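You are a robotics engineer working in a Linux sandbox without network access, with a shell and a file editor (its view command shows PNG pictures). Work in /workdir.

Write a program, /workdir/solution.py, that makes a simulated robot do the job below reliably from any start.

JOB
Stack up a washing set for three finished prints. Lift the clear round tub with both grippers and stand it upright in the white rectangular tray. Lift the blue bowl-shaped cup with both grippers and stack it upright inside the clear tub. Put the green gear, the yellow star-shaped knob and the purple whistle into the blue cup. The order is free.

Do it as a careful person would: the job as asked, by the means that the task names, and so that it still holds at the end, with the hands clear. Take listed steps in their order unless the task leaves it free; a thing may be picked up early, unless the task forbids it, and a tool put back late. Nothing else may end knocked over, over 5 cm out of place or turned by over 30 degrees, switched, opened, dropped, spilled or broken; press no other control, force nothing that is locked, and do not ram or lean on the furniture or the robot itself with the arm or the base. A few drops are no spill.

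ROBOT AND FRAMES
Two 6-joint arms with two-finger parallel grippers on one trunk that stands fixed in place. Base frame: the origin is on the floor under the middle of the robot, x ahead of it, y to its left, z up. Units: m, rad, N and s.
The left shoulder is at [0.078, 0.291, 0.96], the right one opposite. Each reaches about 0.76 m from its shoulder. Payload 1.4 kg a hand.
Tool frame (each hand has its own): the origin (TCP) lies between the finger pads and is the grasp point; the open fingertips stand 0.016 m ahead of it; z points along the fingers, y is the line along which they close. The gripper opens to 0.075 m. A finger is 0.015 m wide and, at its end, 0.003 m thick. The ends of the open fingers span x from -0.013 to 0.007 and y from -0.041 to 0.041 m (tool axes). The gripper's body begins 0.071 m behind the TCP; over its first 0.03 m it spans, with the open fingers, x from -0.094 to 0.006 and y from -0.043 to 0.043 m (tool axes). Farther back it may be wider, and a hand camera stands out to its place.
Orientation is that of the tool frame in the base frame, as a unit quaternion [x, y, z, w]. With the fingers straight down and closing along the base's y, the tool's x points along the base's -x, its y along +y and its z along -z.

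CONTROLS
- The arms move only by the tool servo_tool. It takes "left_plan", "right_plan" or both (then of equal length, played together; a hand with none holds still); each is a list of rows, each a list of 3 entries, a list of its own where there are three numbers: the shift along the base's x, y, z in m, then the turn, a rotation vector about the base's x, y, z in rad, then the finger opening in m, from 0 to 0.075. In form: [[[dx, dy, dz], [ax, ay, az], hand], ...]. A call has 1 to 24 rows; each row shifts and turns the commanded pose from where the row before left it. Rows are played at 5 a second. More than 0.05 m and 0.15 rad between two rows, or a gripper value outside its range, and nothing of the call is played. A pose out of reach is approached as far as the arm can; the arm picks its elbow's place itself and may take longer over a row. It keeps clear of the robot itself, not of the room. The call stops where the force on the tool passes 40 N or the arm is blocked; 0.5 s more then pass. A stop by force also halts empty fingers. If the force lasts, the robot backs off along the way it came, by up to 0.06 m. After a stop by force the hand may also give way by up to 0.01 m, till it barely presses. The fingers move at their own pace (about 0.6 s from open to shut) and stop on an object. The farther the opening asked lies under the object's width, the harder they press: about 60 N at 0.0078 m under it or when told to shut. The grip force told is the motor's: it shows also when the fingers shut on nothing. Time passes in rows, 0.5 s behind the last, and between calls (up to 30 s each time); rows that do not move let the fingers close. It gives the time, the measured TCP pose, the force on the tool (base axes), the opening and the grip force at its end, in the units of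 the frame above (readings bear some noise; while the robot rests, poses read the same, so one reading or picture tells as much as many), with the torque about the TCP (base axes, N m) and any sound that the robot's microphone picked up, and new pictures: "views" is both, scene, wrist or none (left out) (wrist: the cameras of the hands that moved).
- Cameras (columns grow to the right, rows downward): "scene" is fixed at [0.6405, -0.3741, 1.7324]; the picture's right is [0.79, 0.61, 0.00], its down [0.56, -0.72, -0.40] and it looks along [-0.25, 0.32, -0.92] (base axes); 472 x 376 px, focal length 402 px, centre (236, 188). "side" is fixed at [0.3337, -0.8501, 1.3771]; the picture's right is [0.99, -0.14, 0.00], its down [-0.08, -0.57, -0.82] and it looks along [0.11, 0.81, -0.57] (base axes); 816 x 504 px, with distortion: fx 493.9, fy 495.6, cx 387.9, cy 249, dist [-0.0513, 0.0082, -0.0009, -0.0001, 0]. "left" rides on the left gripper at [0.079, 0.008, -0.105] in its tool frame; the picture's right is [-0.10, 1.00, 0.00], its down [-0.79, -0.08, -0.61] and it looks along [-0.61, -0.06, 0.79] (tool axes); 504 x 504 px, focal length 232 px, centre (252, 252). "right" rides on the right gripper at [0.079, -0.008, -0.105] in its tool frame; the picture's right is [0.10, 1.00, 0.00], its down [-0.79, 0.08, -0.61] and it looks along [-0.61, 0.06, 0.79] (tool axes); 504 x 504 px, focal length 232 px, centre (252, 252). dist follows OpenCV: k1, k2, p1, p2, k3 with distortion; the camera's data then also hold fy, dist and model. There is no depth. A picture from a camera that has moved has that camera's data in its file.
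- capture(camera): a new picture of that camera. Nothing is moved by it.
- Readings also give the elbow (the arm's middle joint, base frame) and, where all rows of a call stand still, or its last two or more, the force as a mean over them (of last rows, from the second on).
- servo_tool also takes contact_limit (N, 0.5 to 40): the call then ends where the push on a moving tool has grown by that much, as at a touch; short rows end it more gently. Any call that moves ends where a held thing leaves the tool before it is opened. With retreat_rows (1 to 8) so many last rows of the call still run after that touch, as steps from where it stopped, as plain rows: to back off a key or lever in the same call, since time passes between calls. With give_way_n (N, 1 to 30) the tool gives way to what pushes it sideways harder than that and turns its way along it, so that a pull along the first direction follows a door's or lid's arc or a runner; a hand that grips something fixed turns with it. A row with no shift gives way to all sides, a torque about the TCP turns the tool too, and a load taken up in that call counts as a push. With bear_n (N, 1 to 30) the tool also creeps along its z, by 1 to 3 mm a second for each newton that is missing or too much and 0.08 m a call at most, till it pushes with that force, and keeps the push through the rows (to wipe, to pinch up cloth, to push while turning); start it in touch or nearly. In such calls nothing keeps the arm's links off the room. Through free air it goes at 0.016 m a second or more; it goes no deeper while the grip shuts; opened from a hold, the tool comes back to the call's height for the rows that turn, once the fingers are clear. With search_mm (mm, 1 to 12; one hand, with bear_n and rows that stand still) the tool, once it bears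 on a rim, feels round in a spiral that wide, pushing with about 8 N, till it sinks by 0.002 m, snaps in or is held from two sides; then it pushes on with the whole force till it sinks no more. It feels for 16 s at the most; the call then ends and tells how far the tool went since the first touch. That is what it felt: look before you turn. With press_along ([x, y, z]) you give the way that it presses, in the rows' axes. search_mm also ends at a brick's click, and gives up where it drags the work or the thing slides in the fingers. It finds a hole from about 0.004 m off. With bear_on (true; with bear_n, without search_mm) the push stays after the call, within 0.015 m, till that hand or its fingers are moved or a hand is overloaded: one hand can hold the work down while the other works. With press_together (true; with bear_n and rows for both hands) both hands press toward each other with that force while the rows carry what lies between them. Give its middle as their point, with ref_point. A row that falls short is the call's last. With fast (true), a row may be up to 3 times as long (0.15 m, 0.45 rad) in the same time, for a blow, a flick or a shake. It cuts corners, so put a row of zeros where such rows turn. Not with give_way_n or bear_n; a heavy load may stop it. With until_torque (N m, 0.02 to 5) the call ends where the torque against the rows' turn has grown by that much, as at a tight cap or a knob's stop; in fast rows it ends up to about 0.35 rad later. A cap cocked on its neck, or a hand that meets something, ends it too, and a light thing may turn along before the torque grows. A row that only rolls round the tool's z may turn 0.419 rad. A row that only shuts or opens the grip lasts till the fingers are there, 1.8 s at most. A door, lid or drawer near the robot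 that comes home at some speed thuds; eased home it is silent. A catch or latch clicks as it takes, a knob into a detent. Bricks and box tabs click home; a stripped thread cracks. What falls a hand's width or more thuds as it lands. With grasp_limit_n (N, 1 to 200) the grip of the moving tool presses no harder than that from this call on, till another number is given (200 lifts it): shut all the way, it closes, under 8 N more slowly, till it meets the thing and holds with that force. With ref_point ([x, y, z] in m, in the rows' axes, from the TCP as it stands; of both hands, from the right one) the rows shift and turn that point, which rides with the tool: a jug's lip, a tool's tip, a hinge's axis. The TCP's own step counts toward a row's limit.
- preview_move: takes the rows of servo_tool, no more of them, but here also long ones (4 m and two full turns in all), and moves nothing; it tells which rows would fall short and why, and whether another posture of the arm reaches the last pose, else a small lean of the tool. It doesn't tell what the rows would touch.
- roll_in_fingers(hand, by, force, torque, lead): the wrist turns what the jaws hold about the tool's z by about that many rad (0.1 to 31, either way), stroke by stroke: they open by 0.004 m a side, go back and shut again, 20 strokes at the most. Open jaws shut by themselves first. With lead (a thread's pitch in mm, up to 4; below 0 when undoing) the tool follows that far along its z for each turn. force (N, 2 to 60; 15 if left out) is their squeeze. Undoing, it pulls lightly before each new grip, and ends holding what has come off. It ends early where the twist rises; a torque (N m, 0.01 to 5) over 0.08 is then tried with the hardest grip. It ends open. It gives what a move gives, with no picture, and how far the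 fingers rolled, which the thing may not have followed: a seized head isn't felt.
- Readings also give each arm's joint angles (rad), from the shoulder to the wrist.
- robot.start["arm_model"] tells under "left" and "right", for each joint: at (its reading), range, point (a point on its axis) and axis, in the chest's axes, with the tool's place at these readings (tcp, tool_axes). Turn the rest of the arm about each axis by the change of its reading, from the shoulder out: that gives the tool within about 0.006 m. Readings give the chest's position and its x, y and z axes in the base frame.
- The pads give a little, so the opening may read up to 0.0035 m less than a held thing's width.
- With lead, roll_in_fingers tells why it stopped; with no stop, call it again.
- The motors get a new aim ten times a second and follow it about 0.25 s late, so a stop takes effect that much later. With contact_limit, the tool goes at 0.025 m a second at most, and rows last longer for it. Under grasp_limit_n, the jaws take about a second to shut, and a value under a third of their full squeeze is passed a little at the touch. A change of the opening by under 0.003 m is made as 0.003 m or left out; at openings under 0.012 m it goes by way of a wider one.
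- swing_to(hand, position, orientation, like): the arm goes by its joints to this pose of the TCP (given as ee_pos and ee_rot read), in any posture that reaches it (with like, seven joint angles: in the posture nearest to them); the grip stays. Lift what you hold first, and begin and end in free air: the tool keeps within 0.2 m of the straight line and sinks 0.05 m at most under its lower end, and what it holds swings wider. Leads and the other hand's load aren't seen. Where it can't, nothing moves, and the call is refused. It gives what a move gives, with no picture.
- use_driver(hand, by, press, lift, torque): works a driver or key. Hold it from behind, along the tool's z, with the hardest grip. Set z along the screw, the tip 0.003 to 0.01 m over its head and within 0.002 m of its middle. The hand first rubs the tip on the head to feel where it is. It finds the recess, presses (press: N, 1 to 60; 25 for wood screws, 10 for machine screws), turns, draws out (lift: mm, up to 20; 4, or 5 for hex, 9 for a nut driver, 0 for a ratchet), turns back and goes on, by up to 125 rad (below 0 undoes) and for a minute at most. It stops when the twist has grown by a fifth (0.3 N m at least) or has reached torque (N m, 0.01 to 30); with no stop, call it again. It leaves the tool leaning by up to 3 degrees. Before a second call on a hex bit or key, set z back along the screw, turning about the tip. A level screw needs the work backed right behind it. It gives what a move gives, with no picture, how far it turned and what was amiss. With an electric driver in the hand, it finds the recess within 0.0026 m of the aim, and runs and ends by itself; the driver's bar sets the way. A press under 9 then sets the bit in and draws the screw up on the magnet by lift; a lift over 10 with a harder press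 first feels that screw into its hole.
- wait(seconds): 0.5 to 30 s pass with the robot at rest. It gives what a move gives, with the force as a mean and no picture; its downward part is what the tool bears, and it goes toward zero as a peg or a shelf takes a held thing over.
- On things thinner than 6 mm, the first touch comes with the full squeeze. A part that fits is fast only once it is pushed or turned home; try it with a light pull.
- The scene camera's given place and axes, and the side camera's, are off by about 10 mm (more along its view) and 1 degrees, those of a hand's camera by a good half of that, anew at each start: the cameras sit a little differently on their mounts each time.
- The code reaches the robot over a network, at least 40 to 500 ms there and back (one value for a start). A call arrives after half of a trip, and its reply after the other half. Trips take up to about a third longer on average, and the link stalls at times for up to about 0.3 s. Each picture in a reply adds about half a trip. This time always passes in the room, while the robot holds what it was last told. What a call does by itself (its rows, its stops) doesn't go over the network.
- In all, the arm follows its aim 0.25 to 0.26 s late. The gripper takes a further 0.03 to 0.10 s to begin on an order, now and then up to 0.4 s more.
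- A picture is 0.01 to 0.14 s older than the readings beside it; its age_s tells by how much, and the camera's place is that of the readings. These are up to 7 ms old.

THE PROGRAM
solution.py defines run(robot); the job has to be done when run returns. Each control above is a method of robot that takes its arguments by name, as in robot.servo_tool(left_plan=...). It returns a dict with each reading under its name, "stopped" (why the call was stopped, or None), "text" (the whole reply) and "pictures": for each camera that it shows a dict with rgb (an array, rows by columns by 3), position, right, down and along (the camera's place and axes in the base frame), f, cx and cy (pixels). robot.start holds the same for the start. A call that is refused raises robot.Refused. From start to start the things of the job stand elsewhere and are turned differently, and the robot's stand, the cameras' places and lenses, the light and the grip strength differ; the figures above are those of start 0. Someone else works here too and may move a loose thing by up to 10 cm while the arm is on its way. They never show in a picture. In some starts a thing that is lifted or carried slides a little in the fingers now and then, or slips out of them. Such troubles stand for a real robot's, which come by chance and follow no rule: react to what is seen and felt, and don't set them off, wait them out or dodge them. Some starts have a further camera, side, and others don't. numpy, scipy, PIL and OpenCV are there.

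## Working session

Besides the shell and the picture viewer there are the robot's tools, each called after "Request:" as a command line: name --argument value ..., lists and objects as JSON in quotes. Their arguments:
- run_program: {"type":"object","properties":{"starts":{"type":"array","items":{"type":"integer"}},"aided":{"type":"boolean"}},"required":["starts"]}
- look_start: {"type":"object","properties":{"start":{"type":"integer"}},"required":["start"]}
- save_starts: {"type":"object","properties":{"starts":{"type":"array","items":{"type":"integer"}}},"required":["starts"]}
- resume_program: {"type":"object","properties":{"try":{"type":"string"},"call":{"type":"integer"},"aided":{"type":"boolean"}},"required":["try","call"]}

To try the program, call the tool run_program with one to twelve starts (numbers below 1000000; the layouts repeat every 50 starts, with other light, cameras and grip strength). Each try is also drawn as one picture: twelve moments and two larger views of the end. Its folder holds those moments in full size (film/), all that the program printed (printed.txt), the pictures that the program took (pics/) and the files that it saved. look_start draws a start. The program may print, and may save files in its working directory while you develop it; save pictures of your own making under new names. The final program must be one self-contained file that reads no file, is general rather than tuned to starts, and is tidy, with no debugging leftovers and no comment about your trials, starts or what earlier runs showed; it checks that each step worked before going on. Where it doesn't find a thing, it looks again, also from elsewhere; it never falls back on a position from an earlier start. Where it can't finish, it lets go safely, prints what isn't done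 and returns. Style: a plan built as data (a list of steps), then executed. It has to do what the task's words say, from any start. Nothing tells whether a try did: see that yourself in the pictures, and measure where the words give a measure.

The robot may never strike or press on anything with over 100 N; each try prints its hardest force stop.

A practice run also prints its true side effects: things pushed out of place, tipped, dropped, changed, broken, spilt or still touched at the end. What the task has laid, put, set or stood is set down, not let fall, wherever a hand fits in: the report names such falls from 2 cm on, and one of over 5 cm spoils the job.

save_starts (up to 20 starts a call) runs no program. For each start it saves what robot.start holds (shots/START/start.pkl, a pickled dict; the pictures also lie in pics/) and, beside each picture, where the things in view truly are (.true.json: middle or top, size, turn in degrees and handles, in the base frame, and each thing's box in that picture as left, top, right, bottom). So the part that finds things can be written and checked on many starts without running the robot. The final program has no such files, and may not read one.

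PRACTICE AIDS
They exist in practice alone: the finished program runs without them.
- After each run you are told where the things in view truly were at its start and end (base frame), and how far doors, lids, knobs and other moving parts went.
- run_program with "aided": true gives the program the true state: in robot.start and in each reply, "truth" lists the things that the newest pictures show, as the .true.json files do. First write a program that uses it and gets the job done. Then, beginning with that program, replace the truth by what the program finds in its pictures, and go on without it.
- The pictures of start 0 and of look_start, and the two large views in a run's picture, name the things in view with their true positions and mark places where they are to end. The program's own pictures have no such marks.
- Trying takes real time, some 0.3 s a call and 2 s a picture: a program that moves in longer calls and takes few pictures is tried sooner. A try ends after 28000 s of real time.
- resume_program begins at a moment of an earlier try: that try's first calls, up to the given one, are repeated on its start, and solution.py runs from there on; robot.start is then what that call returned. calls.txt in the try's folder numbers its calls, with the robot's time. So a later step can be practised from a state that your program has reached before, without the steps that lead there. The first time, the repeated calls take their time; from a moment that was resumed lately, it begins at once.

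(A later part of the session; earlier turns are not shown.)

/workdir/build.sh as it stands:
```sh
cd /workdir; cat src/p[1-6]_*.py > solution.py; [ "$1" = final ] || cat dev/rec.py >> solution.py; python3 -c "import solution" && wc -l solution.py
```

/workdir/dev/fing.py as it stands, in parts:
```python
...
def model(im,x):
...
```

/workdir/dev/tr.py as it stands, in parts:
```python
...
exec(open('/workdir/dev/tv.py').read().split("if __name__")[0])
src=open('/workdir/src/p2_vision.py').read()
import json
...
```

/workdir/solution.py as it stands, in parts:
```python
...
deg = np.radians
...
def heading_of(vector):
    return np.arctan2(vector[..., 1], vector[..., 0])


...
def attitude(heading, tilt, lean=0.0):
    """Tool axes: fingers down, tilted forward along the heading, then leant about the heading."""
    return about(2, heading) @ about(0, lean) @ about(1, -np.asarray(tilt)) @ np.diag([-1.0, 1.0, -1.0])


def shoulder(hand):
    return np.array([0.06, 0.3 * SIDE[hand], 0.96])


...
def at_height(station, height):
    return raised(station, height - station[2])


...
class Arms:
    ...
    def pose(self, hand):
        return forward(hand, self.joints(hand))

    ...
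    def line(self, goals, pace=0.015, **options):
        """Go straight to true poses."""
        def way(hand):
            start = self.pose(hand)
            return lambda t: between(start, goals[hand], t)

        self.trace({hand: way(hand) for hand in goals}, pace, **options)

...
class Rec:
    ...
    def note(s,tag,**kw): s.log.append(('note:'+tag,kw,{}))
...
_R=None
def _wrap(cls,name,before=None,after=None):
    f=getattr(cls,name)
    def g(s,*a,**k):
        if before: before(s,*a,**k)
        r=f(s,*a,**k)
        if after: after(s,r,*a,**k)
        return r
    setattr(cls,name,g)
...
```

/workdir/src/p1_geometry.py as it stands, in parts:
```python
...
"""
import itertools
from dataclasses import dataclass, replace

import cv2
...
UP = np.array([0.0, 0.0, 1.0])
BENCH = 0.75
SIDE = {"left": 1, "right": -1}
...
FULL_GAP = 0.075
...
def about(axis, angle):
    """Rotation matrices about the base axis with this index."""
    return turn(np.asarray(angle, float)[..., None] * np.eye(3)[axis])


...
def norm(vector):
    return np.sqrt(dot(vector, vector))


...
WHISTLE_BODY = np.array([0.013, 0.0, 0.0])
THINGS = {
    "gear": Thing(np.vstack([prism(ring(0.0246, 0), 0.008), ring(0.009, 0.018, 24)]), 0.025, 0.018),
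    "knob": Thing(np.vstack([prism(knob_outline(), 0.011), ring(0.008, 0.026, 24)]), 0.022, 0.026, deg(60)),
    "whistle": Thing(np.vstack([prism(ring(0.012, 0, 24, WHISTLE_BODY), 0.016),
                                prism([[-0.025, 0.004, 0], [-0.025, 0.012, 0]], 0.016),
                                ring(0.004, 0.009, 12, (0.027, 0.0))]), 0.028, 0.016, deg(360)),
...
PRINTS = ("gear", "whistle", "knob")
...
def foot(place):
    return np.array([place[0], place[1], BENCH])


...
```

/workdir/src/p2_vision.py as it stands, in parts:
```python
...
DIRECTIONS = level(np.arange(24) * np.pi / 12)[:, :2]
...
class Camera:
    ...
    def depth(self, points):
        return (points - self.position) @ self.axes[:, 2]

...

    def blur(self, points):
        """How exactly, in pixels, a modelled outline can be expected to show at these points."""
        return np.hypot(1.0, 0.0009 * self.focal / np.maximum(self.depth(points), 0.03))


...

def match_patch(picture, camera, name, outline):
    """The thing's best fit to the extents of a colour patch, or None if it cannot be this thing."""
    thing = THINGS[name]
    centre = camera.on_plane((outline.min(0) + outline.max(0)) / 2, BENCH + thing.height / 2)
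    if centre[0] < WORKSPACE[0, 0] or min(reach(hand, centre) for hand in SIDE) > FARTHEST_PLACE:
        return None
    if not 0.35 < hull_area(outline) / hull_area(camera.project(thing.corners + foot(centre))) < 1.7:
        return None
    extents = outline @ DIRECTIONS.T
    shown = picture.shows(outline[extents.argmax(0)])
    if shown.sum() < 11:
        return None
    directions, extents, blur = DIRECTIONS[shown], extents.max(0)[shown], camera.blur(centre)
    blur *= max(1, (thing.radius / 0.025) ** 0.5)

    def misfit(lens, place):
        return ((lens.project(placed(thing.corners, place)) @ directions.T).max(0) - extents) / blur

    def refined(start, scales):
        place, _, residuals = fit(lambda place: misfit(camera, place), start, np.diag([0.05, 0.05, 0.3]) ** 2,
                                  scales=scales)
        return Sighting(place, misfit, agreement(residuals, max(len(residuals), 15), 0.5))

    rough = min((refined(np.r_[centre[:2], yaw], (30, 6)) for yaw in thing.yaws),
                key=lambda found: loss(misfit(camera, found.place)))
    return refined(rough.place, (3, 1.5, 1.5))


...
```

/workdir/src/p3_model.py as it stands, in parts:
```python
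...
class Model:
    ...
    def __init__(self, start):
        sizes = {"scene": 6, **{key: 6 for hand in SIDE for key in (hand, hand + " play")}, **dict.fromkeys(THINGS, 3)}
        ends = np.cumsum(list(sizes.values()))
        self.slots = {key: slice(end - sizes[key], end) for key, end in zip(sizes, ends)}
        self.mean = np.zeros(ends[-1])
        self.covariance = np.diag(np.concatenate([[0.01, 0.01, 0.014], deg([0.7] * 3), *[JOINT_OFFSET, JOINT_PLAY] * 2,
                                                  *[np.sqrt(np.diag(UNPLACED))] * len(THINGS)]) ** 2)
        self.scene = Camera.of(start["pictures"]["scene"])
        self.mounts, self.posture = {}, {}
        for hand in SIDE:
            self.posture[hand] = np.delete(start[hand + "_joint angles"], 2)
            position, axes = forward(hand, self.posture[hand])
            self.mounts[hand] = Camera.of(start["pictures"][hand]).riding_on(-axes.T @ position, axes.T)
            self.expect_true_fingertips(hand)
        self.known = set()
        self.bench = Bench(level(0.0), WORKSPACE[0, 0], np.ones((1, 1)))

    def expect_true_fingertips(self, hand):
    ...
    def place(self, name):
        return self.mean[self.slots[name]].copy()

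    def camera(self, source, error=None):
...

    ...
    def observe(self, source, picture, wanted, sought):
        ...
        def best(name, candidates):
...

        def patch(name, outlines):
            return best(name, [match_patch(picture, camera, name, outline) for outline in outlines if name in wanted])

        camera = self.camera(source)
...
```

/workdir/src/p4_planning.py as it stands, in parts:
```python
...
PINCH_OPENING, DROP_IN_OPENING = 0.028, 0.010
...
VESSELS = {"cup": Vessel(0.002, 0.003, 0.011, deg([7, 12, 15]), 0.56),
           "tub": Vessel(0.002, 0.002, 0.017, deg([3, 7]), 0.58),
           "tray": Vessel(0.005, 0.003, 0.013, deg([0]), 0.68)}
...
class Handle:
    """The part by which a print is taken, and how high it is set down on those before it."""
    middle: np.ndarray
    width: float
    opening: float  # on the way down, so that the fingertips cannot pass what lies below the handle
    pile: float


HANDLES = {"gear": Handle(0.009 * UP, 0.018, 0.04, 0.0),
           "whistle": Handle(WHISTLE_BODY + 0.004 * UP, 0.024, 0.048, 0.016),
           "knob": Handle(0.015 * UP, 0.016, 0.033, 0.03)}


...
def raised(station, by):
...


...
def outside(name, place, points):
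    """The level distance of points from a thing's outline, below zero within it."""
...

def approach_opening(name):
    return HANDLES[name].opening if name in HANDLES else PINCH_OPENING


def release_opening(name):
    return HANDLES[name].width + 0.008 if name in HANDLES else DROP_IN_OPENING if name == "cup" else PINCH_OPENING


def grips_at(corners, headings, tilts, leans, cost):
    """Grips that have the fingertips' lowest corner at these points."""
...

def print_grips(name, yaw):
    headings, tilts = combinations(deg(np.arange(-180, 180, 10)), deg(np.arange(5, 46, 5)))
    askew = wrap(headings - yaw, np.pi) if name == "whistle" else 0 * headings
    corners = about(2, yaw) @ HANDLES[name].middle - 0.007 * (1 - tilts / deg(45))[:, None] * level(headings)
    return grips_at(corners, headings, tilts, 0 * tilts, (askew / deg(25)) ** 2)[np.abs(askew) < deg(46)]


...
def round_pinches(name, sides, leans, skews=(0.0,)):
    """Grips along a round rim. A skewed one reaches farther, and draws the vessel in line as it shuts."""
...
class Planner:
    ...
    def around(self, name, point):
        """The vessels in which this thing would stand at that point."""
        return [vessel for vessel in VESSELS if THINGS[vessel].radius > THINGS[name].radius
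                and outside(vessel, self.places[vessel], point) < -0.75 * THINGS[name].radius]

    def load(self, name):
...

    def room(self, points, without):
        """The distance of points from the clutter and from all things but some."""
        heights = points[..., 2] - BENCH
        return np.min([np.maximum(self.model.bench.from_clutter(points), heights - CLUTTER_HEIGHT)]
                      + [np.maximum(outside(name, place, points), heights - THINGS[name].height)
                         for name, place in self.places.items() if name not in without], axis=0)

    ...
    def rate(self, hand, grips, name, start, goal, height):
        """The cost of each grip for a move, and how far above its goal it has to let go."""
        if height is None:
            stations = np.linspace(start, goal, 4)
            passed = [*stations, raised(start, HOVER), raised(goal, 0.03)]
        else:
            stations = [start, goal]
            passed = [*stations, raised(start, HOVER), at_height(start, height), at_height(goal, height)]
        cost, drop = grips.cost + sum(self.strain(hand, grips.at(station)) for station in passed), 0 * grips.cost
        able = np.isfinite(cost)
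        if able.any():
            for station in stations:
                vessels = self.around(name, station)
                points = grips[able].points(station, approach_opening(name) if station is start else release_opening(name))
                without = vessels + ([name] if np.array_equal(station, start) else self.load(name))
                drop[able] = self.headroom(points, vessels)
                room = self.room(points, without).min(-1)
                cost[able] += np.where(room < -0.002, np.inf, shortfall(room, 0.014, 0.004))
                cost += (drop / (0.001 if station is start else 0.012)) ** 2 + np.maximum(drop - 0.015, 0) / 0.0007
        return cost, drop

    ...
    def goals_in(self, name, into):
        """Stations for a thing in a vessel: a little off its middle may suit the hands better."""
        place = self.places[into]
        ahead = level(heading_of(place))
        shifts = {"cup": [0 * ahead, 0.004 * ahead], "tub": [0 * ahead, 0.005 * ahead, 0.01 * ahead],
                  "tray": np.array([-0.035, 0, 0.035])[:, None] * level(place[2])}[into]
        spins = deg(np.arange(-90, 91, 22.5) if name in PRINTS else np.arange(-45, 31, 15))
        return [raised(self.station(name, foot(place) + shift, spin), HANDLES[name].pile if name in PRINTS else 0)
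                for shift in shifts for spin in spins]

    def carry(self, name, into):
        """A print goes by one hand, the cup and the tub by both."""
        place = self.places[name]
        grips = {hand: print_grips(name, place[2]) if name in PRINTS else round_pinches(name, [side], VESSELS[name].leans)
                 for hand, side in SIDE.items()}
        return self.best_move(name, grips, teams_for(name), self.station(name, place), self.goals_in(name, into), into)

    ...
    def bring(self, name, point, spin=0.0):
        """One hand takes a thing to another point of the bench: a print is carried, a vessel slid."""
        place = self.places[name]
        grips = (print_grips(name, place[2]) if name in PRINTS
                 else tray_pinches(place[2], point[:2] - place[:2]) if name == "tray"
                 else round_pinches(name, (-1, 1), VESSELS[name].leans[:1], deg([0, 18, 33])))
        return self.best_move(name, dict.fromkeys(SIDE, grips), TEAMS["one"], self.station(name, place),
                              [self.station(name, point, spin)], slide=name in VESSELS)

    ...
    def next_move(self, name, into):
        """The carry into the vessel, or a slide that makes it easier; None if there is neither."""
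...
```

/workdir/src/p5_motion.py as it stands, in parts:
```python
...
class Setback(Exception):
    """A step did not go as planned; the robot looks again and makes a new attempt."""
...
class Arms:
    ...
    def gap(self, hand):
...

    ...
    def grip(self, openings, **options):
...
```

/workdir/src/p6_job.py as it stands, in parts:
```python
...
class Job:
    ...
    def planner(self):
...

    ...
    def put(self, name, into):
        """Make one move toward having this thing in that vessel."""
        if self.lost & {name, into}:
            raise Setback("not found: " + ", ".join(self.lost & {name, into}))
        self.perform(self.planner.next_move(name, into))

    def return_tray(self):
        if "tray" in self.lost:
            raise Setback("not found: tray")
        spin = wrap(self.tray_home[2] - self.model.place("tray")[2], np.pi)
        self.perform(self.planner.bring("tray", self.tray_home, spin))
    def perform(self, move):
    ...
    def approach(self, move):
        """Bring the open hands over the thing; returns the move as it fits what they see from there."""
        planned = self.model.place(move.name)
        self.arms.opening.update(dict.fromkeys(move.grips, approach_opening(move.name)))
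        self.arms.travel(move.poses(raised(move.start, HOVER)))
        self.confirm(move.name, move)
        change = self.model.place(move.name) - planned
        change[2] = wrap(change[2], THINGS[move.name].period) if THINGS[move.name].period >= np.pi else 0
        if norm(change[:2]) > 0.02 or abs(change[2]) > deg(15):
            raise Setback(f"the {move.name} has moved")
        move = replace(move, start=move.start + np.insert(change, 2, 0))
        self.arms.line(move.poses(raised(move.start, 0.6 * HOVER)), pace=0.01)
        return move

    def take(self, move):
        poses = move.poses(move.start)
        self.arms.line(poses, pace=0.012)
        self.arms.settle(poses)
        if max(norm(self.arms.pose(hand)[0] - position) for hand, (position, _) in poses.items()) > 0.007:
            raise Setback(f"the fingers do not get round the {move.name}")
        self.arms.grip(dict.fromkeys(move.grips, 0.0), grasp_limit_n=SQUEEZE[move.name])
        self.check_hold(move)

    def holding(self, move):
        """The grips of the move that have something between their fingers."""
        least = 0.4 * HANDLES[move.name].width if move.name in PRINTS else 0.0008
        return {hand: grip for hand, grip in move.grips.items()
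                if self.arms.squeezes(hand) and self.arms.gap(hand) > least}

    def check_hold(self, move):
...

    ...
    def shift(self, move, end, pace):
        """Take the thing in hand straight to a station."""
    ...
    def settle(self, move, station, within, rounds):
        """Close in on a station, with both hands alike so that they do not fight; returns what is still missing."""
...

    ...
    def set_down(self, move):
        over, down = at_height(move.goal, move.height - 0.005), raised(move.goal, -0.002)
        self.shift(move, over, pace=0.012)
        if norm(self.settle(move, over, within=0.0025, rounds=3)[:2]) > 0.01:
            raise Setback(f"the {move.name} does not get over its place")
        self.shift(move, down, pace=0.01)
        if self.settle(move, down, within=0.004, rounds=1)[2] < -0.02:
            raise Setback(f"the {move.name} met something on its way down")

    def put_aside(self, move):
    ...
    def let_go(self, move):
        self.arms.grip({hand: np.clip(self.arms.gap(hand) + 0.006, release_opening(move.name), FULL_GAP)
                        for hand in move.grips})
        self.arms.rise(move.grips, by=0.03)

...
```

```bash
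cd /workdir && cp -r src /workdir/dev/src_bak_018 && python3 - <<'E'
def sub(f,a,b,n=1):
    s=open(f).read(); assert s.count(a)==n,(f,a,s.count(a)); open(f,'w').write(s.replace(a,b))
f='src/p1_geometry.py'
sub(f,"import itertools\n","import itertools\nfrom collections import Counter\n")
f='src/p2_vision.py'
sub(f,'''    def blur(self, points):
        """How exactly, in pixels, a modelled outline can be expected to show at these points."""
        return np.hypot(1.0, 0.0009 * self.focal / np.maximum(self.depth(points), 0.03))
''','''    def blur(self, points, tolerance=0.0009):
        """How exactly, in pixels, an outline that is known to this tolerance shows at these points."""
        return np.hypot(1.0, tolerance * self.focal / np.maximum(self.depth(points), 0.03))
''')
sub(f,'''def match_patch(picture, camera, name, outline):
''','''def match_patch(picture, camera, name, outline, tumbled=False):
''')
sub(f,'''    directions, extents, blur = DIRECTIONS[shown], extents.max(0)[shown], camera.blur(centre)
    blur *= max(1, (thing.radius / 0.025) ** 0.5)
''','''    directions, extents = DIRECTIONS[shown], extents.max(0)[shown]
    blur = camera.blur(centre, 0.005) if tumbled else camera.blur(centre) * max(1, (thing.radius / 0.025) ** 0.5)
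''')
f='src/p3_model.py'
sub(f,'''        self.known = set()
''','''        self.known = set()
        self.failures = Counter()  # of attempts to put each thing away; a print may have tumbled in them
''')
sub(f,'''            return best(name, [match_patch(picture, camera, name, outline) for outline in outlines if name in wanted])
''','''            tumbled = name in PRINTS and name in sought and self.failures[name] > 0
            return best(name, [match_patch(picture, camera, name, outline, tumbled)
                               for outline in outlines if name in wanted])
''')
f='src/p4_planning.py'
sub(f,'''    """The part by which a print is taken, and how high it is set down on those before it."""
    middle: np.ndarray
    width: float
    opening: float  # on the way down, so that the fingertips cannot pass what lies below the handle
    pile: float


HANDLES = {"gear": Handle(0.009 * UP, 0.018, 0.04, 0.0),
           "whistle": Handle(WHISTLE_BODY + 0.004 * UP, 0.024, 0.048, 0.016),
           "knob": Handle(0.015 * UP, 0.016, 0.033, 0.03)}
''','''    """A part by which a print is taken, and the fingers' opening on the way down to it."""
    middle: np.ndarray
    width: float
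    opening: float


HUBS = {"gear": Handle(0.009 * UP, 0.018, 0.04),
        "whistle": Handle(WHISTLE_BODY + 0.004 * UP, 0.024, 0.048),
        "knob": Handle(0.015 * UP, 0.016, 0.033)}
BODIES = {"gear": Handle(0.003 * UP, 0.047, FULL_GAP),
          "whistle": Handle(0.7 * WHISTLE_BODY + 0.003 * UP, 0.024, 0.065),
          "knob": Handle(0.003 * UP, 0.041, 0.07)}
PILE = {"gear": 0.0, "whistle": 0.016, "knob": 0.03}  # how high each is set down, on those before it
''')
sub(f,'''def approach_opening(name):
    return HANDLES[name].opening if name in HANDLES else PINCH_OPENING


def release_opening(name):
    return HANDLES[name].width + 0.008 if name in HANDLES else DROP_IN_OPENING if name == "cup" else PINCH_OPENING


''','')
sub(f,'''def print_grips(name, yaw):''','''def print_grips(name, handle, yaw):''')
sub(f,'''about(2, yaw) @ HANDLES[name].middle''','''about(2, yaw) @ handle.middle''')
sub(f,'''        return [vessel for vessel in VESSELS if THINGS[vessel].radius > THINGS[name].radius
                and outside(vessel, self.places[vessel], point) < -0.75 * THINGS[name].radius]
''','''        return [other for other, place in self.places.items()
                if other in VESSELS and THINGS[other].radius > THINGS[name].radius
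                and outside(other, place, point) < -0.75 * THINGS[name].radius]
''')
sub(f,'''    def room(self, points, without):''','''    def handle(self, name):
        """A print's hub lets the fingers go deep into the cup; its whole body can be taken however it lies."""
        failures = self.model.failures[name]
        return (BODIES if failures and failures % 2 == 0 else HUBS)[name]

    def openings(self, name):
        """How far the fingers stand apart as they come to a thing, and as they leave it."""
        if name in PRINTS:
            return self.handle(name).opening, self.handle(name).width + 0.008
        return PINCH_OPENING, DROP_IN_OPENING if name == "cup" else PINCH_OPENING

    def room(self, points, without):''')
sub(f,'''        if able.any():
            for station in stations:
                vessels = self.around(name, station)
                points = grips[able].points(station, approach_opening(name) if station is start else release_opening(name))
''','''        coming, leaving = self.openings(name)
        if able.any():
            for station in stations:
                vessels = self.around(name, station)
                points = grips[able].points(station, coming if station is start else leaving)
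''')
sub(f,'''        return [raised(self.station(name, foot(place) + shift, spin), HANDLES[name].pile if name in PRINTS else 0)
''','''        return [raised(self.station(name, foot(place) + shift, spin), PILE.get(name, 0))
''')
sub(f,'''        grips = {hand: print_grips(name, place[2]) if name in PRINTS else round_pinches(name, [side], VESSELS[name].leans)
                 for hand, side in SIDE.items()}
''','''        grips = {hand: print_grips(name, self.handle(name), place[2]) if name in PRINTS
                 else round_pinches(name, [side], VESSELS[name].leans) for hand, side in SIDE.items()}
''')
sub(f,'''        grips = (print_grips(name, place[2]) if name in PRINTS''','''        grips = (print_grips(name, self.handle(name), place[2]) if name in PRINTS''')
f='src/p6_job.py'
sub(f,'''        if self.lost & {name, into}:
            raise Setback("not found: " + ", ".join(self.lost & {name, into}))
        self.perform(self.planner.next_move(name, into))
''','''        try:
            if self.lost & {name, into}:
                raise Setback("not found: " + ", ".join(self.lost & {name, into}))
            self.perform(self.planner.next_move(name, into))
        except Setback:
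            self.model.failures[name] += 1
            raise
''')
sub(f,"approach_opening(move.name)","self.planner.openings(move.name)[0]")
sub(f,'''        self.arms.grip({hand: np.clip(self.arms.gap(hand) + 0.006, release_opening(move.name), FULL_GAP)
                        for hand in move.grips})
''','''        least = self.planner.openings(move.name)[1]
        self.arms.grip({hand: np.clip(self.arms.gap(hand) + 0.006, least, FULL_GAP) for hand in move.grips})
''')
sub(f,'''        self.check_hold(move)

    def holding(self, move):''','''        self.check_hold(move)
        if move.name in PRINTS and any(self.arms.gap(hand) < 0.6 * HUBS[move.name].width for hand in move.grips):
            raise Setback(f"the {move.name} is only caught by an edge")

    def holding(self, move):''')
sub(f,"0.4 * HANDLES[move.name].width","0.3 * HUBS[move.name].width")
sub(f,'''        if self.settle(move, down, within=0.004, rounds=1)[2] < -0.02:
            raise Setback(f"the {move.name} met something on its way down")
''','''        miss = self.settle(move, down, within=0.004, rounds=1)
        if miss[2] < -0.02:
            below_rim = self.station(move)[2] < BENCH + THINGS["cup"].height - 0.004
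            if not (move.into == "cup" and below_rim and norm(miss[:2]) < 0.015):
                raise Setback(f"the {move.name} met something on its way down")
            self.shift(move, self.station(move), pace=0.01)
''')
E
grep -n "HANDLES\|approach_opening\|release_opening" src/*.py dev/*.py; sh build.sh; cat dev/mc.py; ls dev
```

```text
1651 solution.py
import sys,time,pickle
exec(''.join(open(f'/workdir/src/{f}.py').read() for f in('p1_geometry','p2_vision','p3_model','p4_planning')))
np.set_printoptions(precision=3,suppress=True,linewidth=170)
START,LAY=pickle.load(open('/workdir/dev/lay2.pkl','rb'))
def desc(m):
    g=[]
    for h,G in m.grips.items():
        hd=heading_of(np.cross(G.axes[:,1],UP)); R=about(2,-hd)@G.axes
        g.append(f'{h[0]} h{np.degrees(hd):.0f} t{np.degrees(np.arcsin(R[0,2])):.0f} l{np.degrees(np.arcsin(R[2,1])):.0f}')
    return f"{'slide' if m.height is None else 'carry'} {m.name} {m.start[:2]}->{m.goal[:2]} z{(m.goal[2]-.75)*1000:.0f} T{np.degrees(m.goal[3]):.0f} {g} c{m.cost:.1f}"
def shove(P,n,rng):
    for _ in range(200):
        p=foot(P.places[n])+rng.uniform(.04,.1)*level(rng.uniform(0,7))
        if P.room(p+outline(n,P.places[n]),P.load(n)).min()>.004 and P.model.bench.from_edge(p)>min(THINGS[n].radius,.07)+.005 and min(reach(h,p) for h in SIDE)<.72 and not P.around(n,p): return P.supposing(n,p)
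    return P
def sim(seed):
    rng=np.random.default_rng(seed); s=seed%20; pl,b,mean=LAY[s]; M=Model(START); M.mean=LAY[rng.integers(20)][2].copy(); M.bench=Bench(*b)
    P=Planner(M,{n:p+np.r_[rng.normal(0,.002,2),0] for n,p in pl.items()}); home=None; out=[]; bad=None; worst=0; t0=time.time(); count=0
    event=rng.integers(8) if seed>=20 else -1
    for n,into in[('gear','cup'),('whistle','cup'),('knob','cup'),('cup','tub'),('tub','tray')]:
        for k in range(8):
            mv=P.next_move(n,into)
            if mv is None or k==7: bad=f'NONE {n} k{k} '+str({a:b for a,b in P.places.items()}); break
            count+=1
            if count-1==event:
                who=mv.name if rng.random()<.6 or not mv.into else mv.into; P=shove(P,who,rng); out.append(f'shove {who} {P.places[who]}'); continue
            if mv.name=='tray' and home is None: home=P.places['tray'].copy()
            out.append(desc(mv)); worst=max(worst,mv.cost); P=P.supposing(mv.name,mv.goal+np.r_[rng.normal(0,.004,2)*(not mv.into),0,0])
            if mv.into: break
        if bad: break
        if n in PRINTS: del P.places[n]
    if not bad and home is not None:
        mv=P.bring('tray',home); bad=None if mv else f'NONE home {P.places["tray"]} {home}'
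    return seed,bad,worst,count,out,time.time()-t0
if __name__=='__main__':
    from multiprocessing import Pool
    seeds=eval(sys.argv[1]); R=list(Pool(2).imap(sim,seeds))
    for seed,bad,worst,count,out,t in R:
        if len(R)<5: print(*out,sep='\n')
        if bad or worst>40: print(seed,seed%20,f'{worst:.0f}',[o for o in out if 'shove' in o],(bad or max(out,key=lambda o:float(o.split(' c')[-1]) if 'shove' not in o else 0)).replace('array','')[:330])
    print('fails',sum(bool(r[1]) for r in R),'of',len(R),'moves',np.mean([r[3] for r in R]),'worst',np.quantile([r[2] for r in R],[.5,.9,1]),'t',np.mean([r[5] for r in R]))
__pycache__
an1.py
an2.py
an3.py
an4.py
calls.py
cm.py
data.py
drop.py
exp_data.py
exp_fr.py
exp_reach.py
exp_two.py
fing.py
fing2.py
kin.py
lay.pkl
lay2.pkl
mc.py
mklay.py
ps.py
rec.py
rect.py
replay.py
rp.py
sc.py
see0.py
sfm.py
show.py
src_bak_018
t1.py
tc.py
tk.py
tp.py
tpl.py
tq.py
tr.py
tv.py
tw.py
two.py
xp.py
```

```bash
cd /workdir && cat > dev/drop.py <<'E'

# ---- dev only: rehearse a print that leaves the fingers and tumbles
_DROP=set(PRINTS)
def _drop(s,m):
    if m.name in _DROP:
        _DROP.remove(m.name)
        s.shift(m,at_height(m.start,max(m.height,.85)),pace=.018)
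        h=list(m.grips)[0]; _R.note('setback',why='DEV drop')
        p,a=s.arms.pose(h); hd=heading_of(p-shoulder(h)); a0=attitude(hd,deg(20))
        s.arms.line({h:(p,a0)},pace=.03)
        s.arms.line({h:(p,attitude(hd,deg(65),deg(-50*SIDE[h])))},pace=.03)
        s.arms.grip({h:s.arms.gap(h)+.006}); s.arms.line({h:(p,a0)},pace=.03); s.arms.grip({h:0.0})
        raise Setback('DEV dropped')
_wrap(Job,'bring_over',_drop)
E
sh build.sh; cat dev/drop.py >> solution.py; python3 -c "import solution"
```

```text
1651 solution.py
```

Request:
run_program --starts '[65,69,100,101]' --aided true

```text
start 65: the program ran to its end; ended at 437 s after 213 calls; force stops 0; side effects: none; picture: runs/019_start65/film.png
truly, at the start (base frame, m): wash tub middle [0.705, -0.028, 0.795], turned 177.0 degrees; done output tray top [0.559, -0.227, 0.753], turned 8.0 degrees; weighing cup middle [0.64, 0.226, 0.78], turned 103.0 degrees; wash tub top [0.705, -0.028, 0.752], turned 177.0 degrees; printed gear middle [0.493, 0.002, 0.759], turned 49.0 degrees; printed knob middle [0.553, -0.086, 0.763], turned 120.0 degrees; printed whistle middle [0.511, 0.08, 0.758], turned 154.0 degrees; output tray middle [0.559, -0.227, 0.77], turned 8.0 degrees
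truly, at the end (base frame, m): wash tub middle [0.527, -0.234, 0.799], turned -177.0 degrees; done output tray top [0.559, -0.227, 0.753], turned 8.0 degrees; weighing cup middle [0.529, -0.236, 0.788], turned 123.0 degrees; wash tub top [0.527, -0.234, 0.756], turned -177.0 degrees; printed gear middle [0.535, -0.239, 0.771], turned 79.0 degrees; printed knob middle [0.515, -0.229, 0.786], turned 2.0 degrees; printed whistle middle [0.521, -0.015, 0.758], turned 91.0 degrees; output tray middle [0.559, -0.227, 0.77], turned 8.0 degrees
truly, parts that move: red roller wheel crush rib slides from 0 (shut) to 6 (open) mm: 0 at the start, 0 to 0 on the way, 0 at the end; white roller wheel crush rib slides from 0 (shut) to 6 (open) mm: 0 at the start, 0 to 0 on the way, 0 at the end; insert press power switch turns from -7 (shut) to 7 (open) degrees: -7 at the start, -7 to -7 on the way, -7 at the end; filament dryer material dial turns from 0 (shut) to 120 (open) degrees: 0 at the start, 0 to 0 on the way, 0 at the end; teal housing pilot wall slides from 0 (shut) to 6 (open) mm: 0 at the start, 0 to 0 on the way, 0 at the end
put the gear into the cup: DEV dropped
put the whistle into the cup: DEV dropped
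put the whistle into the cup: no way within the arms' reach is free
put the whistle into the cup: no way within the arms' reach is free
put the whistle into the cup: no way within the arms' reach is free
put the whistle into the cup: no way within the arms' reach is free
put the whistle into the cup: no way within the arms' reach is free
put the whistle into the cup: no way within the arms' reach is free
put the knob into the cup: the knob is not held
put the knob into the cup: DEV dropped
Not done: put the whistle into the cup
cpu 37

start 69: the program ran to its end; ended at 1452 s after 703 calls; force stops 0; side effects: weigh cup tipped; ready gear2 on the floor; weigh cup was dropped, not set down; picture: runs/019_start69/film.png
truly, at the start (base frame, m): wash tub middle [0.609, -0.112, 0.795], turned -4.0 degrees; done output tray top [0.559, -0.43, 0.753], turned -76.0 degrees; weighing cup middle [0.618, 0.126, 0.78], turned 97.0 degrees; wash tub top [0.609, -0.112, 0.752], turned -4.0 degrees; printed gear middle [0.497, -0.096, 0.759], turned -77.0 degrees; printed knob middle [0.462, -0.209, 0.763], turned 47.0 degrees; printed whistle middle [0.536, 0.009, 0.758], turned -112.0 degrees; output tray middle [0.559, -0.43, 0.77], turned -76.0 degrees
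truly, at the end (base frame, m): wash tub middle [0.609, -0.112, 0.795], turned -4.0 degrees; done output tray top [0.559, -0.43, 0.753], turned -76.0 degrees; weighing cup middle [-0.838, -0.11, 0.038], turned 70.0 degrees; wash tub top [0.609, -0.112, 0.752], turned -4.0 degrees; printed gear middle [-0.543, -0.458, 0.009], turned -85.0 degrees; printed knob middle [0.468, -0.211, 0.763], turned 48.0 degrees; printed whistle middle [0.536, 0.009, 0.758], turned -112.0 degrees; output tray middle [0.559, -0.43, 0.77], turned -76.0 degrees
truly, parts that move: red roller wheel crush rib slides from 0 (shut) to 6 (open) mm: 0 at the start, 0 to 0 on the way, 0 at the end; insert press power switch turns from -7 (shut) to 7 (open) degrees: -7 at the start, -7 to -7 on the way, -7 at the end; white roller wheel crush rib slides from 0 (shut) to 6 (open) mm: 0 at the start, 0 to 0 on the way, 0 at the end; filament dryer material dial turns from 0 (shut) to 120 (open) degrees: 0 at the start, 0 to 0 on the way, 0 at the end; yellow housing pilot wall slides from 0 (shut) to 6 (open) mm: 0 at the start, 0 to 0 on the way, 0 at the end; hot air gun trigger slides from 0 (shut) to 6 (open) mm: -0 at the start, -0 to -0 on the way, -0 at the end
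put the gear into the cup: DEV dropped
put the gear into the cup: the fingers do not get round the gear
put the gear into the cup: the cup has moved
put the gear into the cup: the gear is not held
put the gear into the cup: not found: gear, cup
put the whistle into the cup: not found: cup
put the whistle into the cup: not found: cup
put the whistle into the cup: not found: cup
put the whistle into the cup: not found: cup
put the whistle into the cup: not found: cup
put the whistle into the cup: not found: cup
put the whistle into the cup: not found: cup
put the knob into the cup: not found: cup
put the knob into the cup: not found: cup
put the knob into the cup: not found: cup
put the knob into the cup: not found: cup
put the knob into the cup: not found: cup
put the knob into the cup: not found: cup
put the knob into the cup: not found: cup
stack the cup in the tub: not found: cup
stack the cup in the tub: not found: cup
stack the cup in the tub: not found: cup
stack the cup in the tub: not found: cup
stack the cup in the tub: not found: cup
stack the cup in the tub: not found: cup
stack the cup in the tub: not found: cup
stand the tub in the tray: no way within the arms' reach is free
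stand the tub in the tray: no way within the arms' reach is free
stand the tub in the tray: no way within the arms' reach is free
stand the tub in the tray: no way within the arms' reach is free
stand the tub in the tray: no way within the arms' reach is free
stand the tub in the tray: no way within the arms' reach is free
stand the tub in the tray: no way within the arms' reach is free
Not done: put the gear into the cup; put the whistle into the cup; put the knob into the cup; stack the cup in the tub; stand the tub in the tray
cpu 145

start 100: the program ran to its end; ended at 1191 s after 679 calls; force stops 0; side effects: weigh cup tipped; ready gear2 on the floor; weigh cup was dropped, not set down; picture: runs/019_start100/film.png
truly, at the start (base frame, m): wash tub middle [0.542, 0.003, 0.795], turned -92.0 degrees; done output tray top [0.535, -0.38, 0.753], turned -1.0 degrees; weighing cup middle [0.573, 0.177, 0.78], turned -165.0 degrees; wash tub top [0.542, 0.003, 0.752], turned -92.0 degrees; printed gear middle [0.437, 0.086, 0.759], turned 88.0 degrees; printed knob middle [0.462, -0.137, 0.763], turned -32.0 degrees; printed whistle middle [0.458, 0.194, 0.758], turned -35.0 degrees
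truly, at the end (base frame, m): wash tub middle [0.497, -0.391, 0.799], turned -91.0 degrees; done output tray top [0.535, -0.377, 0.753], turned 0.0 degrees; weighing cup middle [0.127, 0.745, 0.038], turned -177.0 degrees; wash tub top [0.497, -0.391, 0.756], turned -91.0 degrees; printed gear middle [-0.439, 0.328, 0.009], turned 19.0 degrees; printed knob middle [0.462, -0.137, 0.763], turned -32.0 degrees; printed whistle middle [0.458, 0.194, 0.758], turned -35.0 degrees; output tray middle [0.535, -0.377, 0.77], turned 0.0 degrees
truly, parts that move: red roller wheel crush rib slides from 0 (shut) to 6 (open) mm: 0 at the start, 0 to 0 on the way, 0 at the end; white roller wheel crush rib slides from 0 (shut) to 6 (open) mm: 0 at the start, 0 to 0 on the way, 0 at the end; insert press power switch turns from -7 (shut) to 7 (open) degrees: -7 at the start, -7 to -7 on the way, -7 at the end; hot air gun trigger slides from 0 (shut) to 6 (open) mm: -0 at the start, -0 to -0 on the way, -0 at the end; filament dryer material dial turns from 0 (shut) to 120 (open) degrees: 0 at the start, 0 to 0 on the way, 0 at the end; filament dryer stop button slides from 0 (shut) to 3 (open) mm: -0 at the start, -0 to -0 on the way, -0 at the end; filament dryer start button slides from 0 (shut) to 3 (open) mm: -0 at the start, -0 to -0 on the way, -0 at the end; filament dryer power switch turns from -7 (shut) to 7 (open) degrees: -7 at the start, -7 to -7 on the way, -7 at the end
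put the gear into the cup: DEV dropped
put the gear into the cup: the fingers do not get round the gear
put the gear into the cup: not found: cup, gear
put the gear into the cup: not found: cup, gear
put the gear into the cup: not found: cup
put the gear into the cup: not found: cup
put the whistle into the cup: not found: cup
put the whistle into the cup: not found: cup
put the whistle into the cup: not found: cup
put the whistle into the cup: not found: cup
put the whistle into the cup: not found: cup
put the whistle into the cup: not found: cup
put the whistle into the cup: not found: cup
put the knob into the cup: not found: cup
put the knob into the cup: not found: cup
put the knob into the cup: not found: cup
put the knob into the cup: not found: cup
put the knob into the cup: not found: cup
put the knob into the cup: not found: cup
put the knob into the cup: not found: cup
stack the cup in the tub: not found: cup
stack the cup in the tub: not found: cup
stack the cup in the tub: not found: cup
stack the cup in the tub: not found: cup
stack the cup in the tub: not found: cup
stack the cup in the tub: not found: cup
stack the cup in the tub: not found: cup
Not done: put the gear into the cup; put the whistle into the cup; put the knob into the cup; stack the cup in the tub
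cpu 64

start 101: the program ran to its end; ended at 818 s after 452 calls; force stops 0; side effects: weigh cup tipped; picture: runs/019_start101/film.png
truly, at the start (base frame, m): wash tub middle [0.73, 0.003, 0.795], turned -102.0 degrees; done output tray top [0.658, -0.232, 0.753], turned 83.0 degrees; weighing cup middle [0.8, 0.173, 0.78], turned -86.0 degrees; wash tub top [0.73, 0.003, 0.752], turned -102.0 degrees; printed gear middle [0.705, 0.237, 0.759], turned 54.0 degrees; printed knob middle [0.607, -0.002, 0.763], turned -123.0 degrees; printed whistle middle [0.566, 0.1, 0.758], turned 146.0 degrees
truly, at the end (base frame, m): wash tub middle [0.67, -0.19, 0.799], turned -105.0 degrees; done output tray top [0.655, -0.227, 0.753], turned 84.0 degrees; weighing cup middle [0.568, 0.21, 0.787], turned -87.0 degrees; wash tub top [0.67, -0.19, 0.756], turned -105.0 degrees; printed gear middle [0.582, 0.21, 0.779], turned -73.0 degrees; printed knob middle [0.543, 0.206, 0.766], turned -63.0 degrees; printed whistle middle [0.571, 0.213, 0.772], turned 98.0 degrees
truly, parts that move: hot air gun trigger slides from 0 (shut) to 6 (open) mm: -0 at the start, -0 to -0 on the way, -0 at the end; red roller wheel crush rib slides from 0 (shut) to 6 (open) mm: 0 at the start, 0 to 0 on the way, 0 at the end; insert press power switch turns from -7 (shut) to 7 (open) degrees: -7 at the start, -7 to -7 on the way, -7 at the end; filament dryer material dial turns from 0 (shut) to 120 (open) degrees: 0 at the start, 0 to 0 on the way, 0 at the end; white roller wheel crush rib slides from 0 (shut) to 6 (open) mm: 0 at the start, 0 to 0 on the way, 0 at the end; nozzle cleaner power switch turns from -7 (shut) to 7 (open) degrees: -7 at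 the start, -7 to -7 on the way, -7 at the end
put the gear into the cup: DEV dropped
put the whistle into the cup: the whistle is not held
put the whistle into the cup: DEV dropped
put the knob into the cup: DEV dropped
stack the cup in the tub: the cup is not held
stack the cup in the tub: not found: cup
stack the cup in the tub: not found: cup
stack the cup in the tub: not found: cup
stack the cup in the tub: not found: cup
stack the cup in the tub: not found: cup
stack the cup in the tub: not found: cup
Not done: stack the cup in the tub
cpu 39
```

```bash
cd /workdir && export OMP_NUM_THREADS=1 OPENBLAS_NUM_THREADS=1; python3 dev/show.py 019_start100 2 2>/dev/null| sed -n 9,42p; python3 dev/show.py 019_start69 2 2>/dev/null | sed -n 9,62p | grep -v "scene  "; python3 dev/show.py 019_start101 1 2>/dev/null | head -30; cat dev/calls.py
```

```text
16        scene  
16 31s carry gear [0.441 0.086]->[0.578 0.177] z3 T0 ['l h-50 t25 l0'] c0.1
18    confirm gear
19        left cup[ 5 -1] gea[4 0] whi[ 5 -1] MISS knob
24   !! DEV drop
29   !! DEV dropped
30      release at [0.438, -0.028, 0.759] foot 0 tilt 180 gap [0.0]
34        scene cup[5 0] gea[0 1] kno[ 3 -1] tra[ 2 -2] tub[ 3 -1] whi[ 6 -1] 
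34        scene  
34 68s carry gear [ 0.438 -0.027]->[0.578 0.177] z3 T0 ['l h-50 t25 l0'] c0.1
36    confirm gear
37        left gea[ 4 -2] kno[ 3 -1] MISS cup whistle
42   !! the fingers do not get round the gear
43      release at [0.443, -0.031, 0.759] foot 0 tilt 180 gap [0.0399]
48        scene cup[5 0] gea[0 0] kno[ 3 -1] tra[ 2 -2] tub[ 3 -1] whi[ 6 -1] 
48        scene  
48 92s carry gear [ 0.442 -0.031]->[0.578 0.177] z23 T-22 ['l h10 t20 l0'] c10.5
50    confirm gear
51        left cup[5 0] gea[5 0] kno[ 3 -1] whi[ 5 -1] 
56    confirm cup
57        left cup[4 1] MISS knob whistle
60      release at [0.573, 0.176, 0.781] foot 22 tilt 179 gap [0.0483]
65        scene kno[ 3 -1] tra[ 3 -1] tub[1 0] whi[ 4 -1] MISS cup gear
67        left tub[ 2 -1] whi[ 4 -1] MISS cup gear knob tray
70        right kno[ 3 -1] tub[3 0] whi[5 0] MISS cup gear tray
73        left whi[4 1] MISS cup gear knob tray tub
75        left tub[3 0] whi[4 0] MISS cup gear knob tray
77        left kno[ 3 -1] tra[ 3 -2] MISS cup gear tub whistle
80        right kno[ 1 -2] tra[-3 -4] MISS cup gear tub whistle
82        right tra[-3 -3] tub[ 0 -1] MISS cup gear knob whistle
85        right tub[ 2 -1] whi[4 0] MISS cup gear knob tray
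86   !! not found: cup, gear
87        scene kno[ 1 -1] tra[-2 -3] tub[ 1 -1] whi[4 0] MISS cup gear
89        left tub[ 1 -1] MISS cup gear knob tray whistle
16 32s carry gear [ 0.497 -0.097]->[0.618 0.127] z9 T22 ['l h-40 t30 l0'] c4.9
18    confirm gear
19        left gea[ 0 -1] kno[ 0 -4] whi[0 0] MISS cup
24   !! DEV drop
29   !! DEV dropped
30      release at [0.447, -0.181, 0.76] foot -2 tilt 175 gap [0.0]
35        scene cup[0 1] gea[ 0 -1] kno[ 1 -4] tra[ 1 -3] tub[ 0 -1] whi[ 0 -1] 
35 74s carry gear [ 0.447 -0.182]->[ 0.455 -0.085] z0 T0 ['r h120 t5 l0'] c1.0
37    confirm gear
38        right gea[-2  3] kno[ 1 -3] whi[1 0] MISS cup
43   !! the fingers do not get round the gear
44      release at [0.449, -0.181, 0.76] foot -2 tilt 175 gap [0.0396]
49        scene cup[1 2] gea[1 2] kno[ 1 -2] tra[-1 -1] tub[0 0] whi[0 0] 
49 102s slide cup [0.619 0.128]->[0.485 0.08 ] z0 T0 ['l h30 t25 l-7'] c0.1
51    confirm cup
52        left cup[0 5] MISS gear knob whistle
52   !! the cup has moved
55        scene cup[0 4] gea[1 2] kno[ 1 -2] tra[0 0] tub[-1  1] whi[0 1] 
55 114s slide cup [0.666 0.109]->[0.47  0.095] z0 T0 ['l h-53 t40 l7'] c0.8
57    confirm cup
58        left cup[1 4] kno[ 0 -3] whi[1 2] MISS gear
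64      release at [0.462, 0.094, 0.78] foot 0 tilt 0 gap [0.0036]
69        scene cup[0 3] gea[1 2] kno[ 1 -2] tra[-1 -1] tub[-1  1] whi[0 1] 
69 145s carry gear [ 0.45  -0.179]->[0.462 0.097] z9 T90 ['r h-70 t30 l0'] c3.3
71    confirm gear
72        right gea[2 0] MISS cup knob whistle
78   !! the gear is not held
79      release at [0.455, -0.18, 0.76] foot -2 tilt 174 gap [0.0]
84        scene cup[0 3] gea[1 2] kno[ 0 -2] tra[ 1 -1] tub[0 1] whi[0 1] 
84 172s carry gear [ 0.456 -0.179]->[0.462 0.097] z24 T-45 ['r h100 t25 l0'] c14.5
86    confirm gear
87        right cup[0 2] gea[-1  7] kno[1 0] MISS whistle
92    confirm cup
93        right cup[0 3] whi[1 2] MISS knob
97      release at [0.459, 0.091, 0.782] foot 21 tilt 175 gap [0.0472]
102        scene kno[2 1] tra[2 1] tub[0 2] whi[1 2] MISS cup gear
104        right kno[3 1] tra[2 1] whi[1 2] MISS cup gear tub
107        left kno[2 0] tub[2 4] whi[2 2] MISS cup gear tray
109        left  MISS cup gear knob tray tub whistle
111        left tub[1 3] whi[3 2] MISS cup gear knob tray
113        left kno[ 2 -1] tub[2 3] whi[2 2] MISS cup gear tray
116        right kno[2 0] tra[ 3 -1] tub[2 1] MISS cup gear whistle
118        right tra[ 2 -1] tub[2 1] whi[1 1] MISS cup gear knob
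120        right tub[2 1] MISS cup gear knob tray whistle
121   !! not found: gear, cup
122        scene kno[2 0] tra[2 0] tub[1 1] whi[1 1] MISS cup gear
124        right kno[2 0] tra[2 0] whi[1 2] MISS cup gear tub
127        left kno[ 2 -1] tub[2 2] whi[2 1] MISS cup gear tray
== /workdir/runs/019_start101
16 30s carry gear [0.705 0.243]->[0.545 0.275] z0 T0 ['l h-10 t45 l0'] c1.2
27      release at [0.543, 0.268, 0.759] foot 0 tilt 0 gap [0.016]
32 63s slide cup [0.798 0.179]->[0.59  0.185] z0 T0 ['l h7 t65 l-7'] c10.6
41      release at [0.583, 0.182, 0.782] foot -1 tilt 3 gap [0.0031]
46 93s carry gear [0.538 0.272]->[0.581 0.184] z3 T0 ['l h-20 t20 l0'] c0.0
54   !! DEV drop
59   !! DEV dropped
60      release at [0.643, 0.279, 0.759] foot 0 tilt 0 gap [0.0]
64 128s carry gear [0.639 0.285]->[0.581 0.184] z9 T0 ['l h0 t30 l0'] c0.5
76      release at [0.585, 0.18, 0.769] foot 9 tilt 0 gap [0.0156]
81 158s carry whistle [0.562 0.105]->[0.583 0.185] z23 T22 ['l h-10 t25 l0'] c2.2
87   !! the whistle is not held
88      release at [0.587, 0.107, 0.758] foot 0 tilt 0 gap [0.0]
93 180s carry whistle [0.583 0.111]->[0.582 0.188] z21 T0 ['l h20 t30 l0'] c0.7
101   !! DEV drop
106   !! DEV dropped
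107      release at [0.648, 0.066, 0.758] foot 0 tilt 0 gap [0.0]
112 219s carry whistle [0.645 0.071]->[0.578 0.189] z28 T0 ['l h-20 t35 l0'] c7.7
127      release at [0.585, 0.185, 0.789] foot 30 tilt 0 gap [0.023]
132 255s carry knob [0.605 0.002]->[0.575 0.191] z33 T0 ['l h-30 t40 l0'] c0.9
141   !! DEV drop
146   !! DEV dropped
147      release at [0.594, 0.133, 0.765] foot -15 tilt 130 gap [0.0]
152 294s slide cup [0.573 0.193]->[0.575 0.245] z0 T0 ['l h-90 t20 l7'] c0.0
160      release at [0.577, 0.236, 0.781] foot 0 tilt 1 gap [0.0043]
165 318s carry knob [0.592 0.143]->[0.571 0.241] z33 T0 ['l h0 t30 l0'] c0.2
179      release at [0.571, 0.227, 0.807] foot 32 tilt 89 gap [0.0113]
184 350s slide cup [0.573 0.242]->[0.515 0.11 ] z0 T0 ['l h-90 t20 l7'] c0.0
193   !! the cup is not held
import sys,pickle,glob,numpy as np
np.set_printoptions(precision=3,suppress=True,linewidth=200)
log=pickle.load(open(glob.glob(f'/workdir/runs/{sys.argv[1]}')[0]+'/log.pkl','rb')); c=0
for n,kw,r in log[1:]:
    if n.startswith('note'): continue
    c+=1
    if int(sys.argv[2])<=c<=int(sys.argv[3]):
        if n!='servo_tool': print(c,n,kw); continue
        print(c,r['time_s'],*[f"{h[0]} n{len(kw[h+'_plan'])} d{np.sum([x[0] for x in kw[h+'_plan']],0)} op{kw[h+'_plan'][-1][2]:.3f} at{np.array(r[h+'_ee_pos'])} gap{r[h+'_finger_gap']} F{r[h+'_grasp_force']} f{r[h+'_force']}" for h in('left','right') if h+'_plan' in kw],r['stopped'] or '',r.get('sound') or '')
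```

```bash
cd /workdir && export OMP_NUM_THREADS=1 OPENBLAS_NUM_THREADS=1; python3 dev/calls.py 019_start100 58 65; python3 dev/calls.py 019_start69 95 102; python3 dev/calls.py 019_start101 186 198; python3 dev/show.py 019_start101 2 2>/dev/null | awk '$1>=179 && $1<=200'; python3 dev/show.py 019_start65 1 | sed -n 8,16p; ls runs/019_start101/pics | sed -n '38,62p' | tr '\n' ' '; ls runs/019_start100/pics | head -24 | tr '\n' ' '
```

```text
58 115.5 l n2 d[0.    0.001 0.004] op0.000 at[0.572 0.176 0.878] gap0.0483 F22.8 f[3.5, -1.6, 0.2]  
59 118.7 l n13 d[-0.003  0.001 -0.099] op0.000 at[0.572 0.175 0.793] gap0.0483 F22.0 f[0.4, -0.7, 2.8]  
60 capture {'camera': 'scene'}
61 125.1 l n3 d[0. 0. 0.] op0.055 at[0.572 0.176 0.793] gap0.0501 F0.1 f[-0.1, -0.3, 3.0]  
62 127.0 l n6 d[ 0.005 -0.002  0.047] op0.055 at[0.57  0.176 0.818] gap0.0504 F0.1 f[-0.5, 0.5, -2.1]  
63 128.7 l n5 d[-0.006  0.001  0.052] op0.055 at[0.568 0.176 0.884] gap0.0504 F0.0 f[-4.0, 1.1, -1.1]  
64 132.6 l n16 d[-0.323  0.155  0.122] op0.055 at[0.249 0.331 1.003] gap0.0504 F0.0 f[2.8, 0.1, 1.2]  
65 capture {'camera': 'scene'}
95 199.2 r n2 d[-0.001  0.001  0.001] op0.000 at[0.459 0.095 0.88 ] gap0.0472 F24.5 f[-4.2, -3.5, -0.3]  
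96 202.6 r n13 d[ 0.    -0.003 -0.088] op0.000 at[0.46  0.096 0.798] gap0.0472 F24.6 f[-0.1, 0.7, 2.5]  
97 capture {'camera': 'scene'}
98 204.4 r n3 d[0. 0. 0.] op0.055 at[0.462 0.1   0.802] gap0.0528 F0.1 f[5.8, 4.3, 4.8]  
99 206.4 r n6 d[0.006 0.007 0.053] op0.055 at[0.46  0.098 0.826] gap0.0532 F0.1 f[1.1, 0.1, -3.3]  
100 208.1 r n5 d[-0.01  -0.01   0.058] op0.055 at[0.453 0.089 0.888] gap0.0532 F0.1 f[8.0, 8.8, 0.5]  
101 213.2 r n22 d[-0.206 -0.419  0.103] op0.055 at[ 0.25  -0.328  1.002] gap0.0532 F0.1 f[2.2, 0.4, 0.6]  
102 capture {'camera': 'scene'}
186 360.8 l n2 d[-0.002  0.004 -0.018] op0.028 at[0.54  0.236 0.881] gap0.0285 F0.0 f[4.3, -0.1, 0.6]  
187 capture {'camera': 'left'}
188 362.6 l n5 d[-0.    -0.003 -0.024] op0.028 at[0.54  0.235 0.856] gap0.0285 F0.1 f[0.3, 0.6, 1.7]  
189 364.2 l n5 d[-0.001  0.001 -0.036] op0.028 at[0.545 0.235 0.828] gap0.0285 F0.0 f[0.6, -0.2, 5.7]  
190 365.2 l n2 d[-0.005  0.    -0.008] op0.028 at[0.545 0.235 0.827] gap0.0285 F0.1 f[2.5, 0.3, 6.2]  
191 366.2 l n2 d[-0.008  0.001 -0.007] op0.028 at[0.545 0.234 0.826] gap0.0285 F0.7 f[-1.3, 0.9, 8.9]  
192 367.2 l n2 d[-0.004  0.    -0.006] op0.028 at[0.545 0.234 0.826] gap0.0285 F0.2 f[1.2, 0.9, 9.9]  
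193 369.4 l n3 d[0. 0. 0.] op0.000 at[0.524 0.237 0.797] gap0.0 F44.6 f[-1.0, -0.1, 0.9]  
194 capture {'camera': 'scene'}
195 370.7 l n3 d[0. 0. 0.] op0.010 at[0.522 0.237 0.795] gap0.0101 F0.1 f[-4.1, 0.2, 0.3]  
196 372.5 l n6 d[0.003 0.    0.04 ] op0.010 at[0.521 0.237 0.823] gap0.0101 F0.0 f[-0.5, 0.3, -3.1]  
197 374.1 l n5 d[-0.002  0.     0.066] op0.010 at[0.52  0.237 0.889] gap0.0101 F0.2 f[0.1, 0.5, -0.9]  
198 378.5 l n19 d[-0.266  0.093  0.099] op0.010 at[0.258 0.328 0.996] gap0.0101 F0.2 f[3.6, 0.3, 1.0]  
179      release at [0.571, 0.227, 0.807] foot 32 tilt 89 gap [0.0113]
184        scene cup[-9  6] tra[0 5] tub[-3  6] MISS knob
184        scene  MISS gear whistle
184 350s slide cup [0.573 0.242]->[0.515 0.11 ] z0 T0 ['l h-90 t20 l7'] c0.0
186    confirm cup
187        left cup[-8  6] 
193   !! the cup is not held
194      release at [0.568, 0.209, 0.787] foot -24 tilt 83 gap [0.0]
199        scene tra[0 5] tub[-3  6] MISS cup
54 111s carry whistle [0.509 0.083]->[0.64  0.232] z25 T22 ['l h-20 t30 l0'] c0.6
62   !! DEV drop
67   !! DEV dropped
68      release at [0.644, -0.019, 0.758] foot 0 tilt 0 gap [0.0]
72   !! no way within the arms' reach is free
73   !! no way within the arms' reach is free
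74   !! no way within the arms' reach is free
75   !! no way within the arms' reach is free
76   !! no way within the arms' reach is free
063_left.png 077_scene.json 077_scene.png 082_scene.json 082_scene.png 085_left.json 085_left.png 093_left.json 093_left.png 096_scene.json 096_scene.png 102_scene.json 102_scene.png 105_left.json 105_left.png 110_scene.json 110_scene.png 116_scene.json 116_scene.png 119_left.json 119_left.png 132_scene.json 132_scene.png 137_scene.json 137_scene.png 000_left.json 000_left.png 000_right.json 000_right.png 000_scene.json 000_scene.png 000_side.json 000_side.png 002_left.json 002_left.png 003_right.json 003_right.png 006_scene.json 006_scene.png 008_left.json 008_left.png 011_left.json 011_left.png 015_right.json 015_right.png 017_right.json 017_right.png 020_scene.json 020_scene.png 
```

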